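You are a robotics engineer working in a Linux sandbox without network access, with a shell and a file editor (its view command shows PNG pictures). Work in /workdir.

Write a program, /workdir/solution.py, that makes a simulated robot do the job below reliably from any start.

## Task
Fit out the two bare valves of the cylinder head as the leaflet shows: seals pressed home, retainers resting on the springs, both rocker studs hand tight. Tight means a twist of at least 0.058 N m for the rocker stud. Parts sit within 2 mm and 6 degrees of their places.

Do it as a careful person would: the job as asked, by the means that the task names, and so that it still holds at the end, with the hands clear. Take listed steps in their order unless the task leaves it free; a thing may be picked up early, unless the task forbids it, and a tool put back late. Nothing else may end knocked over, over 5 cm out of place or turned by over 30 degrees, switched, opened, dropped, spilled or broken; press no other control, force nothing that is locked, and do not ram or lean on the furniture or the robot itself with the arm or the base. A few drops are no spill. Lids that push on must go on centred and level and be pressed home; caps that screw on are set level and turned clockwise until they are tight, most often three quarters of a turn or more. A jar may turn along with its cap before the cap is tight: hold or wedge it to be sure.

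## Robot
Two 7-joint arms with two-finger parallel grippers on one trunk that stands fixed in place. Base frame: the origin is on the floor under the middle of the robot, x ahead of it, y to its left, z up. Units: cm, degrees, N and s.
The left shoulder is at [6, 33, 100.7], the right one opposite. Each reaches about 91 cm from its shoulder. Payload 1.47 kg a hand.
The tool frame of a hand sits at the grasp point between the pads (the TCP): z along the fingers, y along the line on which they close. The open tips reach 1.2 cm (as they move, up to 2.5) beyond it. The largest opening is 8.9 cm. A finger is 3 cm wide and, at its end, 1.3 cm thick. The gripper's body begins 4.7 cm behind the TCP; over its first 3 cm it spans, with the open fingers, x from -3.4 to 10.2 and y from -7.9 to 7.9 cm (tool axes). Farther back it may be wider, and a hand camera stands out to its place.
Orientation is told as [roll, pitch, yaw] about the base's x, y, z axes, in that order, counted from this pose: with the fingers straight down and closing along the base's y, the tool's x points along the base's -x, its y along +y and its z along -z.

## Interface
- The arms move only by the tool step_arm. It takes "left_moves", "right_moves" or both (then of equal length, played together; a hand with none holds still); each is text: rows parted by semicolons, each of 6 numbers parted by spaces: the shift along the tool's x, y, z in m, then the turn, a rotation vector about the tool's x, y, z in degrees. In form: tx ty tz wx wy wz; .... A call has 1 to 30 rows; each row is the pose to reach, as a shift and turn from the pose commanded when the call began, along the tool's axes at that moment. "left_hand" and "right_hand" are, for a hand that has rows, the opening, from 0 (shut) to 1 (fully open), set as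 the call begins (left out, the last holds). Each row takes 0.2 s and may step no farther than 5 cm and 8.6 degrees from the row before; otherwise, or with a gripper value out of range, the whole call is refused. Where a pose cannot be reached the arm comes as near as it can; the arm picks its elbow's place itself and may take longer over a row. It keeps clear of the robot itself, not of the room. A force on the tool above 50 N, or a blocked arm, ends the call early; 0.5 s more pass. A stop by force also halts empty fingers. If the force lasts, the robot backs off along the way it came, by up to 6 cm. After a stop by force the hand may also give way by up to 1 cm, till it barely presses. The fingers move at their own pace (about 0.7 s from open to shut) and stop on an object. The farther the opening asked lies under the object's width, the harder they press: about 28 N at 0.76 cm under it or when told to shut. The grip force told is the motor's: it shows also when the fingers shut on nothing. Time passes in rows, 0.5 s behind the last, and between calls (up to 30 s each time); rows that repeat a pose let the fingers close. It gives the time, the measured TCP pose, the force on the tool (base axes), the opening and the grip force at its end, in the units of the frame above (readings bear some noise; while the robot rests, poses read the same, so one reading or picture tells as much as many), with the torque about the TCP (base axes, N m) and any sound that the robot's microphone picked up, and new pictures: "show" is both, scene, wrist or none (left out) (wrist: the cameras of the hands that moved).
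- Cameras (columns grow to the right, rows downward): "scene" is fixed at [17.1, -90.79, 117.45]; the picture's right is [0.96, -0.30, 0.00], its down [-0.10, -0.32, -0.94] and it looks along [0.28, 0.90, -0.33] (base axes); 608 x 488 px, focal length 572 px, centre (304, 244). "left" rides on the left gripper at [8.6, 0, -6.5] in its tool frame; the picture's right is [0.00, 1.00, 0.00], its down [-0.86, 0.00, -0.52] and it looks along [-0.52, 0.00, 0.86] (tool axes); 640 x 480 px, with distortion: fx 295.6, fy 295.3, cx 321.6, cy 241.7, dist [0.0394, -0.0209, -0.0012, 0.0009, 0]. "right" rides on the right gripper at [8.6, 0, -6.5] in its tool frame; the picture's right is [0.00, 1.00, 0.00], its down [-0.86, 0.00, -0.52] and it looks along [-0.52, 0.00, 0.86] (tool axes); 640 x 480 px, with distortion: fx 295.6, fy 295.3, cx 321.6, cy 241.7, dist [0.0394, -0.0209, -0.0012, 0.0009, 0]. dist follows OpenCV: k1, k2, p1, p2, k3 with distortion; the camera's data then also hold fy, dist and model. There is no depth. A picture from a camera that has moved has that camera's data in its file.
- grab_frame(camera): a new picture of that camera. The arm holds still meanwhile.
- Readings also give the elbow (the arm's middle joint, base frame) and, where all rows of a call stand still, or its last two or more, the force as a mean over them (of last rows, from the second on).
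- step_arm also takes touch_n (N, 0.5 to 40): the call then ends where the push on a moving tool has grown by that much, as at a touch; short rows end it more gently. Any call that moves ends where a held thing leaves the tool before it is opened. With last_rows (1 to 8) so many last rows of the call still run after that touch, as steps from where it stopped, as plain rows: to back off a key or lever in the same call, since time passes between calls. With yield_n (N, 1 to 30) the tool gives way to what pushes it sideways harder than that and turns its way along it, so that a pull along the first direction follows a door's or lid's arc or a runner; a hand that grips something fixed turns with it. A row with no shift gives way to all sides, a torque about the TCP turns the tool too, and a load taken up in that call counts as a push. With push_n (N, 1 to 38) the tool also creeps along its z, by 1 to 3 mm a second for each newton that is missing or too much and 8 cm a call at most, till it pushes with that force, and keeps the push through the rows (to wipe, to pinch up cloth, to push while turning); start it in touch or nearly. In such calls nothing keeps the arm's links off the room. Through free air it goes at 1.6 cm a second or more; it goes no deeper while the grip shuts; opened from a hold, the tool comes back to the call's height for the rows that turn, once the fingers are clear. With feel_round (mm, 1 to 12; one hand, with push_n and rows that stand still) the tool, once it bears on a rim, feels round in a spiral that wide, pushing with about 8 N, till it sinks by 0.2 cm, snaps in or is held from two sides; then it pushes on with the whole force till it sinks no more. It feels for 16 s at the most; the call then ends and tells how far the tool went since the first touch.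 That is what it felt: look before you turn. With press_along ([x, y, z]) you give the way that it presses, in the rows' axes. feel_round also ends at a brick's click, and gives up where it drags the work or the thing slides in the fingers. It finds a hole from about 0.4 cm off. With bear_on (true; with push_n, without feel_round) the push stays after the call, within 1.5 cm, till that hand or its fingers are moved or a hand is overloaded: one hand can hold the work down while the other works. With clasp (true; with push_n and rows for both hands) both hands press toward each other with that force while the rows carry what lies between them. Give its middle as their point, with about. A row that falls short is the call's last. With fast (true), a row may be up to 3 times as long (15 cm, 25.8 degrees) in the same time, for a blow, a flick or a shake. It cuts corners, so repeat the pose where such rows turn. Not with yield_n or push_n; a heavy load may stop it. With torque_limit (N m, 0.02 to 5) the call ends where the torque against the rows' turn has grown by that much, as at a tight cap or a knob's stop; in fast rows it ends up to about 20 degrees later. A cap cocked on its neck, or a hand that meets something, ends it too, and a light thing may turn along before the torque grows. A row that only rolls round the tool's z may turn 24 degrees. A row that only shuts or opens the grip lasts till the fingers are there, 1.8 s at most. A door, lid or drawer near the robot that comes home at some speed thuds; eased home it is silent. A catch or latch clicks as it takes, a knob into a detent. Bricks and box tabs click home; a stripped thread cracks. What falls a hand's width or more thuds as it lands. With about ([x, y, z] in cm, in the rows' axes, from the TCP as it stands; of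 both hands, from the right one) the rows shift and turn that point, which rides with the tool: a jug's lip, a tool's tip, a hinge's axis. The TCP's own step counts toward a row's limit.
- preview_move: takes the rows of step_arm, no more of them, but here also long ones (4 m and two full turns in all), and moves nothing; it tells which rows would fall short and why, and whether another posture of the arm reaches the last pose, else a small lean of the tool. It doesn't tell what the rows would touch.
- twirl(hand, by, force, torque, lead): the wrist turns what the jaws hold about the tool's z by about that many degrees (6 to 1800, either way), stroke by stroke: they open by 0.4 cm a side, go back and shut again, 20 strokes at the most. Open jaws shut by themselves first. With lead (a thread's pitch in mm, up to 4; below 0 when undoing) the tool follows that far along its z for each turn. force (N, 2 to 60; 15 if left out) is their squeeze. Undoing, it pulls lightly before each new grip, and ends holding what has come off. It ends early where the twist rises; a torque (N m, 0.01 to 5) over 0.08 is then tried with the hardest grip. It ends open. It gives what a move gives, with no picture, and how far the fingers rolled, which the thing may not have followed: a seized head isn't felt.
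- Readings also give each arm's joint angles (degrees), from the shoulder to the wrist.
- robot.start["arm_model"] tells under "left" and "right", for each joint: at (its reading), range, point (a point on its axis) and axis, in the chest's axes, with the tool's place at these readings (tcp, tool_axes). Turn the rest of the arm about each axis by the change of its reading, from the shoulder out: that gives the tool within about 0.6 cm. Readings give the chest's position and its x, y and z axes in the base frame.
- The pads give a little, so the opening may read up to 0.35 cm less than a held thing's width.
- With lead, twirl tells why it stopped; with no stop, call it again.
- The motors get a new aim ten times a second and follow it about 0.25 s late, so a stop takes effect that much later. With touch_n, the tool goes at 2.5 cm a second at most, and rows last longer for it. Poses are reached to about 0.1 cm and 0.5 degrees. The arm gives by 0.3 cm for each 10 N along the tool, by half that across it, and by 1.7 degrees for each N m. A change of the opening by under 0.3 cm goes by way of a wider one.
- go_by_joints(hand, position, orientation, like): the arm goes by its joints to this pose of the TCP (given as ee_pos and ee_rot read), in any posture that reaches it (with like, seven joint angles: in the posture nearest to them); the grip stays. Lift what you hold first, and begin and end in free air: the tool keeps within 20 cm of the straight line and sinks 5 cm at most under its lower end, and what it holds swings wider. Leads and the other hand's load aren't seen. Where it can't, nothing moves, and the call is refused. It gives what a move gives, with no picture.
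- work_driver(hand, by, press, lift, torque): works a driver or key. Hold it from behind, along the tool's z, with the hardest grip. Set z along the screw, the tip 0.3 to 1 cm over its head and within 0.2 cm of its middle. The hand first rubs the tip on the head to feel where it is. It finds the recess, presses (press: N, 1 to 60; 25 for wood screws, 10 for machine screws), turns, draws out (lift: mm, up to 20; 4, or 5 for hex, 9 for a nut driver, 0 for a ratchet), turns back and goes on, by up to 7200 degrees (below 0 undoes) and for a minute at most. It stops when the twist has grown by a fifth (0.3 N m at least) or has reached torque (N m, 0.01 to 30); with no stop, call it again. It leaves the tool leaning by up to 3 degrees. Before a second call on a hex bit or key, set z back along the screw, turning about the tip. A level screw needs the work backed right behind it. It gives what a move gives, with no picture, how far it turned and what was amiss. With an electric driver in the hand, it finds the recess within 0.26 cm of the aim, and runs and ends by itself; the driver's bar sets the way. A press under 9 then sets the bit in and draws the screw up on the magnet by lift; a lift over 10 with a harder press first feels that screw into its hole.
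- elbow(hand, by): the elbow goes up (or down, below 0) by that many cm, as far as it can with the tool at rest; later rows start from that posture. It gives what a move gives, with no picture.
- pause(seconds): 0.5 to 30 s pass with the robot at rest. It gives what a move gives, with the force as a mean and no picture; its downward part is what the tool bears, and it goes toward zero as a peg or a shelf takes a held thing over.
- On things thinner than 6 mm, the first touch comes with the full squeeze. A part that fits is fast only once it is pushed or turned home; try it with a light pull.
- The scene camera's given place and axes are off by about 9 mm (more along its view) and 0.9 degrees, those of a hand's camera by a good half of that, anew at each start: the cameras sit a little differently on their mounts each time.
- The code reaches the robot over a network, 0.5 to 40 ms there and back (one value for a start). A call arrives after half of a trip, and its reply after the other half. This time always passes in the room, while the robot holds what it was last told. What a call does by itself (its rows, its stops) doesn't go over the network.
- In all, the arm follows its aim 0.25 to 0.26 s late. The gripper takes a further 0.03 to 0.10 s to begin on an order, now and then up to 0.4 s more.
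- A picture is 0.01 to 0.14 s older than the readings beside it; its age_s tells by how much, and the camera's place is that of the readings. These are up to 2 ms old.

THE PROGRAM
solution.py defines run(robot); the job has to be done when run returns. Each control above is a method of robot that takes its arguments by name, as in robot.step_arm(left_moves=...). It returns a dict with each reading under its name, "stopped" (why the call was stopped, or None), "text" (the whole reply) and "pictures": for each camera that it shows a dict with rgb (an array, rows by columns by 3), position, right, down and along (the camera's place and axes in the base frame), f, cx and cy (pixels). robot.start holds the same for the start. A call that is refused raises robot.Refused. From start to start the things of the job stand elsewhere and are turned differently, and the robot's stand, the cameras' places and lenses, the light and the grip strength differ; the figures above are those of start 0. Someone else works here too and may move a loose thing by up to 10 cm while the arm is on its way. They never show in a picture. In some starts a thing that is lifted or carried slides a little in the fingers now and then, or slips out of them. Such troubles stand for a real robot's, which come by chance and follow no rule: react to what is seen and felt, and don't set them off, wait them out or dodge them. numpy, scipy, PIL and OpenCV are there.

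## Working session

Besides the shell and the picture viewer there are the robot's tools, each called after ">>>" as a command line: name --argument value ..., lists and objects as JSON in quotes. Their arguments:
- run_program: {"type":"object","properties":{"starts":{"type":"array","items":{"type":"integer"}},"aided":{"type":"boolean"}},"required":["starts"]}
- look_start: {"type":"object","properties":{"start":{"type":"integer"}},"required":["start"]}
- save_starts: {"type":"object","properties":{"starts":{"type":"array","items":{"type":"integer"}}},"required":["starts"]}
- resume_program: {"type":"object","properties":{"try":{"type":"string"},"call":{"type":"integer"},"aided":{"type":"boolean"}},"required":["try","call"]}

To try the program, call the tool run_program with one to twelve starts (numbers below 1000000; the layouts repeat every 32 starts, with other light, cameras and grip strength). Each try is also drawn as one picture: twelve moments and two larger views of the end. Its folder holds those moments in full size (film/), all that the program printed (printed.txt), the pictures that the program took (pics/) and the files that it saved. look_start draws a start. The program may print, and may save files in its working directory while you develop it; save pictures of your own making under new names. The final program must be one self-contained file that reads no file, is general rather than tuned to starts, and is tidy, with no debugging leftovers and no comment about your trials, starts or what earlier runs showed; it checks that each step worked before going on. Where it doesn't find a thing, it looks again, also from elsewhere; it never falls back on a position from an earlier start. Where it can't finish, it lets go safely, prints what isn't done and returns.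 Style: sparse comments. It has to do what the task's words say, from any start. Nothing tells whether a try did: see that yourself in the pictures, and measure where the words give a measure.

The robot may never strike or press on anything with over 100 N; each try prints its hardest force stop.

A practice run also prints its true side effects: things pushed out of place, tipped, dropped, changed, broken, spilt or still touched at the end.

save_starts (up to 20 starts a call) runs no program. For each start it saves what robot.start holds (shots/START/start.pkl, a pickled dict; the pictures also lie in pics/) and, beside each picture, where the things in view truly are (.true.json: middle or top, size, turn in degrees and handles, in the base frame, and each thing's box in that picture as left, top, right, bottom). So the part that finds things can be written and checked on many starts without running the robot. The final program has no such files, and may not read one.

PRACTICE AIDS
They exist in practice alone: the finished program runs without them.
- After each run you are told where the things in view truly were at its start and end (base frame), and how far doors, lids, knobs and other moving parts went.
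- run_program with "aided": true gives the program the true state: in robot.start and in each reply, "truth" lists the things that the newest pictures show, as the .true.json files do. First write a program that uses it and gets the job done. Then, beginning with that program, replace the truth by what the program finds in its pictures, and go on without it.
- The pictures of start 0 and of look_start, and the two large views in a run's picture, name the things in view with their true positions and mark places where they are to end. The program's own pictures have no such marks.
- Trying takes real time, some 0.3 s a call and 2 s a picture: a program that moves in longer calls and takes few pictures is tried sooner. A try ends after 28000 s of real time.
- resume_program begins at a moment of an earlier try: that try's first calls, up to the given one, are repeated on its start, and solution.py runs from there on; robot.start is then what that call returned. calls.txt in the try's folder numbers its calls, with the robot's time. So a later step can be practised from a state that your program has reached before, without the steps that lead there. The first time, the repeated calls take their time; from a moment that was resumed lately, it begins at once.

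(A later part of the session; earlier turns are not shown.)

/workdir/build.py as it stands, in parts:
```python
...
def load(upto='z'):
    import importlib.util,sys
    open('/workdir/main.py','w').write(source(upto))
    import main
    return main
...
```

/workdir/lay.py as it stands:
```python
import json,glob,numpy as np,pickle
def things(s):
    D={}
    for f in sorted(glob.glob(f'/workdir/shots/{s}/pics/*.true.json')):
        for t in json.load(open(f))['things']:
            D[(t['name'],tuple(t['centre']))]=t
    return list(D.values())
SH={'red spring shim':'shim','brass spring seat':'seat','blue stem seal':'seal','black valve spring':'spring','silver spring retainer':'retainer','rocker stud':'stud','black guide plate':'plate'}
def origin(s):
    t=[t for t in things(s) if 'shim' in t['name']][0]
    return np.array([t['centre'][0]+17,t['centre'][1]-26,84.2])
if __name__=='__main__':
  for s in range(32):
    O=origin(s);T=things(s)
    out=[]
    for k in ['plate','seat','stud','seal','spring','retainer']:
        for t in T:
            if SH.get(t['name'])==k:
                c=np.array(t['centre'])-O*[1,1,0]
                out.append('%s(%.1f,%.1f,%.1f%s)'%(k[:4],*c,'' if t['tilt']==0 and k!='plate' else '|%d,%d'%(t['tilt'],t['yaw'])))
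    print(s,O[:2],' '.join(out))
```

```bash
cd /workdir && python3 lay.py | cut -c1-330; python3 - <<'E'
import pickle
L=pickle.load(open('runs/013_start32/log.pkl','rb'))
print([k for k in L[3][2]]); print(L[3][2]['text']); print(L[-1][2]['t'])
E
```

```text
0 [ 50.5 -14. ] plat(-16.2,-22.4,76.4|0,-95) seat(-17.0,21.2,76.0) seat(-17.0,16.6,76.0) stud(-26.1,14.4,75.9) stud(-24.7,3.8,73.8|96,89) seal(-12.8,16.0,73.7) seal(-21.4,8.9,73.7) spri(-22.3,24.6,75.5) spri(-24.7,-23.6,75.5) reta(-17.0,-4.9,75.8) reta(-17.5,-11.2,75.4|25,93)
1 [50.5  6. ] plat(-16.2,-23.2,76.4|0,-90) seat(-17.0,21.2,76.0) seat(-17.0,16.6,76.0) stud(-13.1,11.6,75.9) stud(-11.3,-23.3,75.9) seal(-11.5,-7.9,73.7) seal(-23.7,-19.8,73.7) spri(-25.7,-12.5,75.5) spri(-9.9,27.7,75.5) reta(-17.0,-4.9,75.8) reta(-16.9,-15.9,75.1)
2 [60.5 -4. ] plat(-15.8,-21.9,76.4|0,-87) seat(-17.0,21.2,76.0) seat(-17.0,13.4,75.3|12,95) stud(-12.5,10.2,75.9) stud(-9.8,-5.9,75.9) seal(-22.4,5.8,73.7) seal(-10.1,15.4,73.7) spri(-11.5,2.2,75.5) spri(-26.4,-13.7,75.5) reta(-17.0,-4.9,75.8) reta(-17.0,-9.5,75.8)
3 [60.5  1. ] plat(-16.2,-23.2,76.4|0,-90) seat(-17.0,21.2,76.0) seat(-17.0,16.6,76.0) stud(-24.6,9.7,73.8|96,101) stud(-10.4,-27.0,75.9) seal(-25.0,3.5,73.7) seal(-25.9,27.6,73.7) spri(-20.9,31.8,75.5) spri(-23.8,18.1,75.5) reta(-17.0,-4.9,75.8) reta(-17.0,-9.5,75.8)
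4 [65.5 -4. ] plat(-16.2,-24.0,76.4|0,-87) seat(-17.0,21.2,76.0) seat(-18.0,10.2,75.3|10,99) stud(-21.5,-17.3,75.9) stud(-9.1,-29.1,75.9) seal(-21.7,-10.8,73.7) seal(-23.0,16.9,73.7) spri(-26.3,8.7,75.5) spri(-11.4,-8.7,75.5) reta(-17.3,-2.9,75.1|4,86) reta(-17.0,-9.5,75.8)
5 [60.5  6. ] plat(-15.8,-22.3,76.4|0,-91) seat(-17.0,21.2,76.0) seat(-17.8,14.5,75.6|22,85) stud(-25.5,-7.8,75.9) stud(-24.5,-24.0,75.9) seal(-9.1,0.6,73.7) seal(-23.2,-0.1,73.7) spri(-10.2,27.1,75.5) spri(-25.1,-15.4,74.5|90,93) reta(-17.0,-4.9,75.8) reta(-17.0,-9.5,75.8)
6 [ 65.5 -14. ] plat(-16.0,-24.1,76.4|0,-92) seat(-17.0,21.2,76.0) seat(-17.0,16.6,76.0) stud(-21.9,-10.1,75.9) stud(-22.1,-24.8,75.9) seal(-9.3,15.0,73.7) seal(-24.8,7.5,73.7) spri(-23.2,15.7,75.5) spri(-12.3,-10.1,75.5) reta(-17.2,-2.3,75.2|6,92) reta(-17.2,-15.5,75.1)
7 [55.5  6. ] plat(-16.2,-23.2,76.4|0,-90) seat(-17.0,21.2,76.0) seat(-17.0,16.6,76.0) stud(-20.1,-31.6,75.9) stud(-22.1,-11.2,75.9) seal(-19.7,10.1,75.3) seal(-23.3,6.2,73.7) spri(-23.9,32.0,75.5) spri(-11.4,4.4,75.5) reta(-17.0,-4.9,75.8) reta(-17.0,-9.5,75.8)
8 [55.5 -4. ] plat(-16.2,-24.0,76.4|0,-90) seat(-17.0,21.2,76.0) seat(-17.0,16.6,76.0) stud(-17.6,-32.0,75.9) stud(-10.6,11.1,75.9) seal(-21.8,2.5,73.7) seal(-24.5,-12.3,73.7) spri(-22.9,-25.1,75.5) spri(-11.5,1.0,74.5|90,89) reta(-17.0,-4.9,75.8) reta(-17.5,-14.0,75.1)
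9 [55.5 -9. ] plat(-16.2,-23.2,76.4|0,-90) seat(-17.0,21.2,76.0) seat(-17.0,16.6,76.0) stud(-21.7,-10.1,75.9) stud(-21.7,-3.9,75.9) seal(-21.5,15.1,73.7) seal(-21.2,8.9,73.7) spri(-7.9,29.6,75.5) spri(-11.2,8.6,74.6|90,-93) reta(-16.9,-3.2,75.4|26,96) reta(-17.0,-9.5,75.8)
10 [ 70.5 -14. ] plat(-16.2,-23.2,76.4|0,-90) seat(-17.0,21.2,76.0) seat(-17.0,16.6,76.0) stud(-21.9,-18.9,75.9) stud(-11.5,-2.8,75.9) seal(-24.3,28.9,73.7) seal(-12.8,-9.7,73.7) spri(-23.6,-10.0,75.5) spri(-26.1,-2.1,75.5) reta(-17.0,-4.9,75.8) reta(-17.4,-11.4,75.1|4,92)
11 [55.5 -9. ] plat(-15.9,-22.0,76.4|0,-69) seat(-17.0,21.2,76.0) seat(-17.0,16.6,76.0) stud(-24.7,10.7,73.8|96,103) stud(-13.2,-14.9,75.9) seal(-24.6,9.2,73.7) seal(-26.9,25.3,73.7) spri(-25.9,-6.6,75.5) spri(-25.9,-23.5,75.5) reta(-17.0,-4.9,75.8) reta(-17.0,-9.5,75.8)
12 [55.5  1. ] plat(-16.2,-23.2,76.4|0,-90) seat(-17.0,21.2,76.0) seat(-17.0,10.8,75.5) stud(-10.1,1.0,73.8|96,89) stud(-16.2,-31.4,75.9) seal(-9.4,-0.8,73.7) seal(-11.4,-18.2,73.7) spri(-24.2,25.5,75.5) spri(-23.6,6.2,75.5) reta(-17.0,-4.9,75.8) reta(-17.6,-11.4,75.1|4,88)
13 [65.5 -9. ] plat(-16.2,-23.4,76.4|0,-80) seat(-17.0,21.2,76.0) seat(-17.0,16.6,76.0) stud(-24.9,-8.0,75.9) stud(-10.2,0.7,73.8|96,103) seal(-18.5,2.1,75.3) seal(-12.0,4.8,73.7) spri(-23.9,6.7,75.5) spri(-23.6,12.2,75.5) reta(-17.0,-4.9,75.8) reta(-17.0,-9.5,75.8)
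14 [70.5 -9. ] plat(-16.2,-23.2,76.4|0,-90) seat(-17.0,21.2,76.0) seat(-17.0,16.6,76.0) stud(-23.1,-28.9,75.9) stud(-12.5,-6.8,75.9) seal(-24.7,-15.2,73.7) seal(-11.1,8.3,73.7) spri(-23.9,3.2,74.5|90,-90) spri(-23.0,-8.9,75.5) reta(-17.0,-4.9,75.8) reta(-17.0,-9.5,75.8)
15 [55.5 -9. ] plat(-16.2,-23.2,76.4|0,-90) seat(-17.0,21.2,76.0) seat(-16.2,13.0,75.3|12,91) stud(-24.0,-5.9,75.9) stud(-11.8,-3.3,75.9) seal(-25.8,19.9,73.7) seal(-7.8,7.6,74.1|62,-66) spri(-26.0,-14.0,75.5) spri(-12.3,-15.5,75.5) reta(-16.8,-2.8,75.1|4,90) reta(-17.0,-9.5,75.8)
16 [70.5 -9. ] plat(-16.2,-23.2,76.4|0,-90) seat(-16.8,9.7,75.3|12,83) seat(-17.0,16.6,76.0) stud(-16.0,-31.4,75.9) stud(-22.8,17.5,75.9) seal(-8.0,26.6,73.7) seal(-23.3,24.1,73.7) spri(-9.9,-26.7,75.5) spri(-11.3,-12.5,75.5) reta(-17.2,-3.2,75.4|28,85) reta(-17.0,-9.5,75.8)
17 [55.5 -9. ] plat(-16.2,-23.2,76.4|0,-90) seat(-17.0,21.2,76.0) seat(-17.0,16.6,76.0) stud(-10.3,5.5,73.8|96,-81) stud(-10.5,-9.9,75.9) seal(-18.6,35.5,73.7) seal(-13.9,32.6,73.7) spri(-24.2,-13.5,75.5) spri(-24.3,8.9,75.5) reta(-17.2,-2.8,75.1|4,95) reta(-16.6,-13.4,75.1)
18 [70.5 -4. ] plat(-16.2,-23.2,76.4|0,-90) seat(-17.0,21.2,76.0) seat(-16.1,10.4,75.3|10,87) stud(-10.1,-32.0,75.9) stud(-22.0,19.8,75.9) seal(-12.9,4.9,73.7) seal(-13.1,22.3,73.7) spri(-24.4,-14.0,75.5) spri(-24.9,2.5,75.5) reta(-17.5,-2.9,75.1|4,90) reta(-16.2,-13.5,75.1)
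19 [70.5 -9. ] plat(-16.1,-23.9,76.4|0,-90) seat(-17.0,21.2,76.0) seat(-17.0,16.6,76.0) stud(-24.4,5.0,73.8|96,88) stud(-12.6,9.2,75.9) seal(-25.6,8.6,73.7) seal(-21.2,-6.4,73.7) spri(-11.0,27.3,75.5) spri(-25.0,-14.5,75.5) reta(-17.0,-4.9,75.8) reta(-17.0,-14.7,75.1)
20 [65.5 -9. ] plat(-16.2,-23.2,76.4|0,-90) seat(-17.2,11.0,75.3|11,106) seat(-17.0,16.6,76.0) stud(-12.6,5.6,75.9) stud(-11.3,10.3,75.9) seal(-22.1,-16.7,73.7) seal(-24.0,3.2,73.7) spri(-24.5,29.4,75.5) spri(-22.3,-10.2,75.5) reta(-17.0,-4.9,75.8) reta(-16.7,-11.9,75.1)
21 [ 60.5 -14. ] plat(-16.2,-23.2,76.4|0,-90) seat(-17.0,21.2,76.0) seat(-17.0,16.6,76.0) stud(-11.8,9.4,75.9) stud(-12.4,-30.6,75.9) seal(-8.5,30.9,73.7) seal(-12.6,23.7,73.7) spri(-26.2,-8.0,75.5) spri(-11.0,-2.1,75.5) reta(-17.4,-2.7,75.1|4,94) reta(-17.0,-9.5,75.8)
22 [50.5  1. ] plat(-16.2,-23.2,76.4|0,-90) seat(-17.0,21.2,76.0) seat(-17.0,16.6,76.0) stud(-22.3,12.3,75.9) stud(-19.6,-31.5,75.9) seal(-11.9,10.2,73.7) seal(-12.7,33.3,73.7) spri(-21.7,2.7,75.5) spri(-26.3,1.0,75.5) reta(-17.0,-4.9,75.8) reta(-17.4,-11.9,75.1)
23 [65.5  6. ] plat(-16.3,-22.7,76.4|0,-80) seat(-17.0,21.2,76.0) seat(-17.0,16.6,76.0) stud(-24.0,7.2,73.8|96,79) stud(-24.2,-26.6,75.9) seal(-13.2,1.8,73.9|90,-89) seal(-26.9,15.7,73.7) spri(-26.2,2.1,75.5) spri(-22.9,-16.2,75.5) reta(-17.0,-4.9,75.8) reta(-17.0,-9.5,75.8)
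24 [60.5  6. ] plat(-16.0,-23.8,76.4|0,-92) seat(-17.0,21.2,76.0) seat(-17.0,16.6,76.0) stud(-19.8,-30.1,75.9) stud(-13.2,9.3,75.9) seal(-22.1,3.7,73.7|180,-136) seal(-9.1,-8.6,73.7) spri(-22.4,10.2,75.5) spri(-22.4,-16.3,75.5) reta(-17.0,-4.9,75.8) reta(-16.6,-15.1,75.1)
25 [ 70.5 -14. ] plat(-16.1,-23.0,76.4|0,-95) seat(-17.0,21.2,76.0) seat(-16.2,14.5,75.5|21,89) stud(-12.0,15.2,75.9) stud(-23.5,6.0,75.9) seal(-23.6,-6.8,73.7) seal(-9.1,-10.9,73.7) spri(-22.5,-13.2,75.5) spri(-11.4,4.4,75.5) reta(-16.2,-14.4,75.1) reta(-17.0,-9.5,75.8)
26 [ 60.5 -14. ] plat(-16.2,-23.2,76.4|0,-90) seat(-17.0,21.2,76.0) seat(-16.9,14.0,75.7|9,87) stud(-25.2,-14.5,75.9) stud(-12.3,0.6,75.9) seal(-21.7,3.3,73.7) seal(-7.9,2.1,73.9|90,-69) spri(-23.6,12.8,75.5) spri(-10.4,28.4,75.5) reta(-16.9,-3.2,75.4|26,87) reta(-17.0,-9.5,75.8)
27 [70.5  1. ] plat(-16.0,-22.8,76.4|0,-95) seat(-17.0,21.2,76.0) seat(-17.0,16.6,76.0) stud(-11.8,-9.5,75.9) stud(-5.0,-29.5,75.9) seal(-22.3,-8.2,73.7) seal(-26.3,11.4,73.7) spri(-24.1,-13.9,75.5) spri(-22.7,23.7,75.5) reta(-17.0,-4.9,75.8) reta(-17.0,-11.3,75.4|24,99)
28 [55.5 -4. ] plat(-15.8,-23.8,76.4|0,-89) seat(-17.0,21.2,76.0) seat(-17.0,16.6,76.0) stud(-22.7,-22.1,75.9) stud(-25.9,-1.8,75.9) seal(-26.9,15.1,73.7) seal(-26.5,26.9,73.7) spri(-16.9,-14.5,77.1) spri(-23.3,22.0,75.5) reta(-16.7,-3.2,75.4|26,93) reta(-17.0,-9.5,75.8)
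29 [55.5 -9. ] plat(-16.2,-23.2,76.4|0,-90) seat(-17.0,21.2,76.0) seat(-17.0,16.6,76.0) stud(-24.1,-0.9,75.9) stud(-10.2,-27.2,75.9) seal(-24.1,29.5,73.7) seal(-15.7,11.7,75.3) spri(-12.3,33.1,75.5) spri(-15.7,-31.3,75.5) reta(-16.9,6.5,75.2|6,89) reta(-17.6,-14.2,75.1)
30 [70.5 -4. ] plat(-16.2,-23.2,76.4|0,-90) seat(-17.0,21.2,76.0) seat(-16.9,10.3,75.3|11,102) stud(-22.8,-0.9,75.9) stud(-12.2,-8.5,75.9) seal(-16.9,-14.2,75.3) seal(-9.1,7.6,73.7) spri(-25.3,5.7,75.5) spri(-24.8,15.5,75.5) reta(-17.0,-4.9,75.8) reta(-17.0,-9.5,75.8)
31 [50.5 -9. ] plat(-16.0,-22.0,76.4|0,-70) seat(-17.0,21.2,76.0) seat(-16.3,14.4,75.6|24,97) stud(-23.3,-2.6,75.9) stud(-22.4,-32.5,75.9) seal(-12.5,-13.3,73.7) seal(-12.6,-17.2,73.9|90,60) spri(-10.8,8.2,74.5|90,-88) spri(-23.9,-11.7,75.5) reta(-17.0,-2.3,75.2|6,84) reta(-17.0,-9.5,75.8)
['stopped', 'text', 't', 'left_ee_pos', 'left_ee_rot', 'left_force', 'left_torque', 'left_finger_gap', 'left_finger_force', 'left_joint angles', 'left_elbow', 'right_ee_pos', 'right_ee_rot', 'right_force', 'right_torque', 'right_finger_gap', 'right_finger_force', 'right_joint angles', 'right_elbow', "right joints allow a turn about the tool's z of", 'chest position', 'chest axes', 'truth', 'pictures']
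t: 11.0
left_ee_pos: [29.8, 49.99, 110.86]
left_ee_rot: [0.1, 0.3, 95.1]
left_force: [0.3, 1.1, 1.3]
left_torque: [-0.03, 0.02, -0.01]
left_finger_gap: 8.88
left_finger_force: 0.0
left_joint angles: [14.3, -44.1, -30.4, 123.9, -20.4, 95.7, -95.6]
left_elbow: [-9.87, 39.93, 124.75]
right_ee_pos: [30.53, -36.52, 90.96]
right_ee_rot: [0.1, 12.1, -90.5]
right_force: [0.1, 0.3, -0.3]
right_torque: [-0.04, 0.01, 0.0]
right_finger_gap: 8.89
right_finger_force: 0.1
right_joint angles: [31.6, -57.7, -46.4, 159.9, -27.7, 69.2, -77.2]
right_elbow: [-11.35, -48.69, 119.72]
right joints allow a turn about the tool's z of: [350.0, -130.0]
chest position: [-0.14, -0.05, 100.69]
chest axes: [[1.0, -0.0001, -0.0001], [0.0001, 1.0, -0.0001], [0.0001, 0.0001, 1.0]]
37.7
```

```bash
cd /workdir && df -h . | tail -1; free -g | head -2; du -sh runs; ls runs/011_start1 runs/011_start1/pics | head -30; head -5 runs/011_start1/calls.txt | cut -c1-250; python3 - <<'E'
import pickle
L=pickle.load(open('runs/013_start32/log.pkl','rb'))
print(L[3][2]['truth'][:3] if isinstance(L[3][2]['truth'],list) else L[3][2]['truth'])
print({k:v for k,v in L[3][2]['pictures']['right'].items() if k!='rgb'})
E
```

```text
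/dev/vda        252G  2.3G   79G   3% /
               total        used        free      shared  buff/cache   available
Mem:               3           0           3           0           0           3
545M	runs
runs/011_start1:
arm_model.pkl
calls.txt
film
film.png
log.pkl
pics
printed.txt
solution.py

runs/011_start1/pics:
000_left.json
000_left.png
000_right.json
000_right.png
000_scene.json
000_scene.png
011_right.json
011_right.png
013_right.json
013_right.png
015_right.json
015_right.png
016_right.json
016_right.png
017_right.json
017_right.png
018_right.json
018_right.png
020_right.json
1 1.6 s step_arm
2 4.5 s step_arm
3 7.0 s step_arm
4 8.7 s step_arm
5 10.5 s step_arm
[{'name': 'brass spring seat', 'centre': [33.5, 7.2, 76.0], 'size': [3.3, 3.3, 0.8], 'yaw': 90.0, 'tilt': 0, 'foot_top_z': [75.6, 76.4]}, {'name': 'black valve spring', 'centre': [28.2, 10.6, 75.5], 'size': [3.2, 3.2, 5.1], 'yaw': -177.0, 'tilt': 0, 'foot_top_z': [73.0, 78.1]}, {'name': 'silver spring retainer', 'centre': [33.5, -18.9, 75.8], 'size': [3.1, 3.1, 1.0], 'yaw': 90.0, 'tilt': 0, 'foot_top_z': [75.3, 76.2]}]
{'position': array([ 30.65, -29.37,  99.19]), 'right': array([ 1.    , -0.0072,  0.0024]), 'down': array([-0.0076, -0.945 ,  0.3269]), 'along': array([-0.    , -0.3269, -0.945 ]), 'f': 295.6, 'cx': 321.6, 'cy': 241.7, 'fy': 295.3, 'dist': array([ 0.0394, -0.0209, -0.0012,  0.0009,  0.    ]), 'model': 'radial', 'age_s': 0.085}
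```

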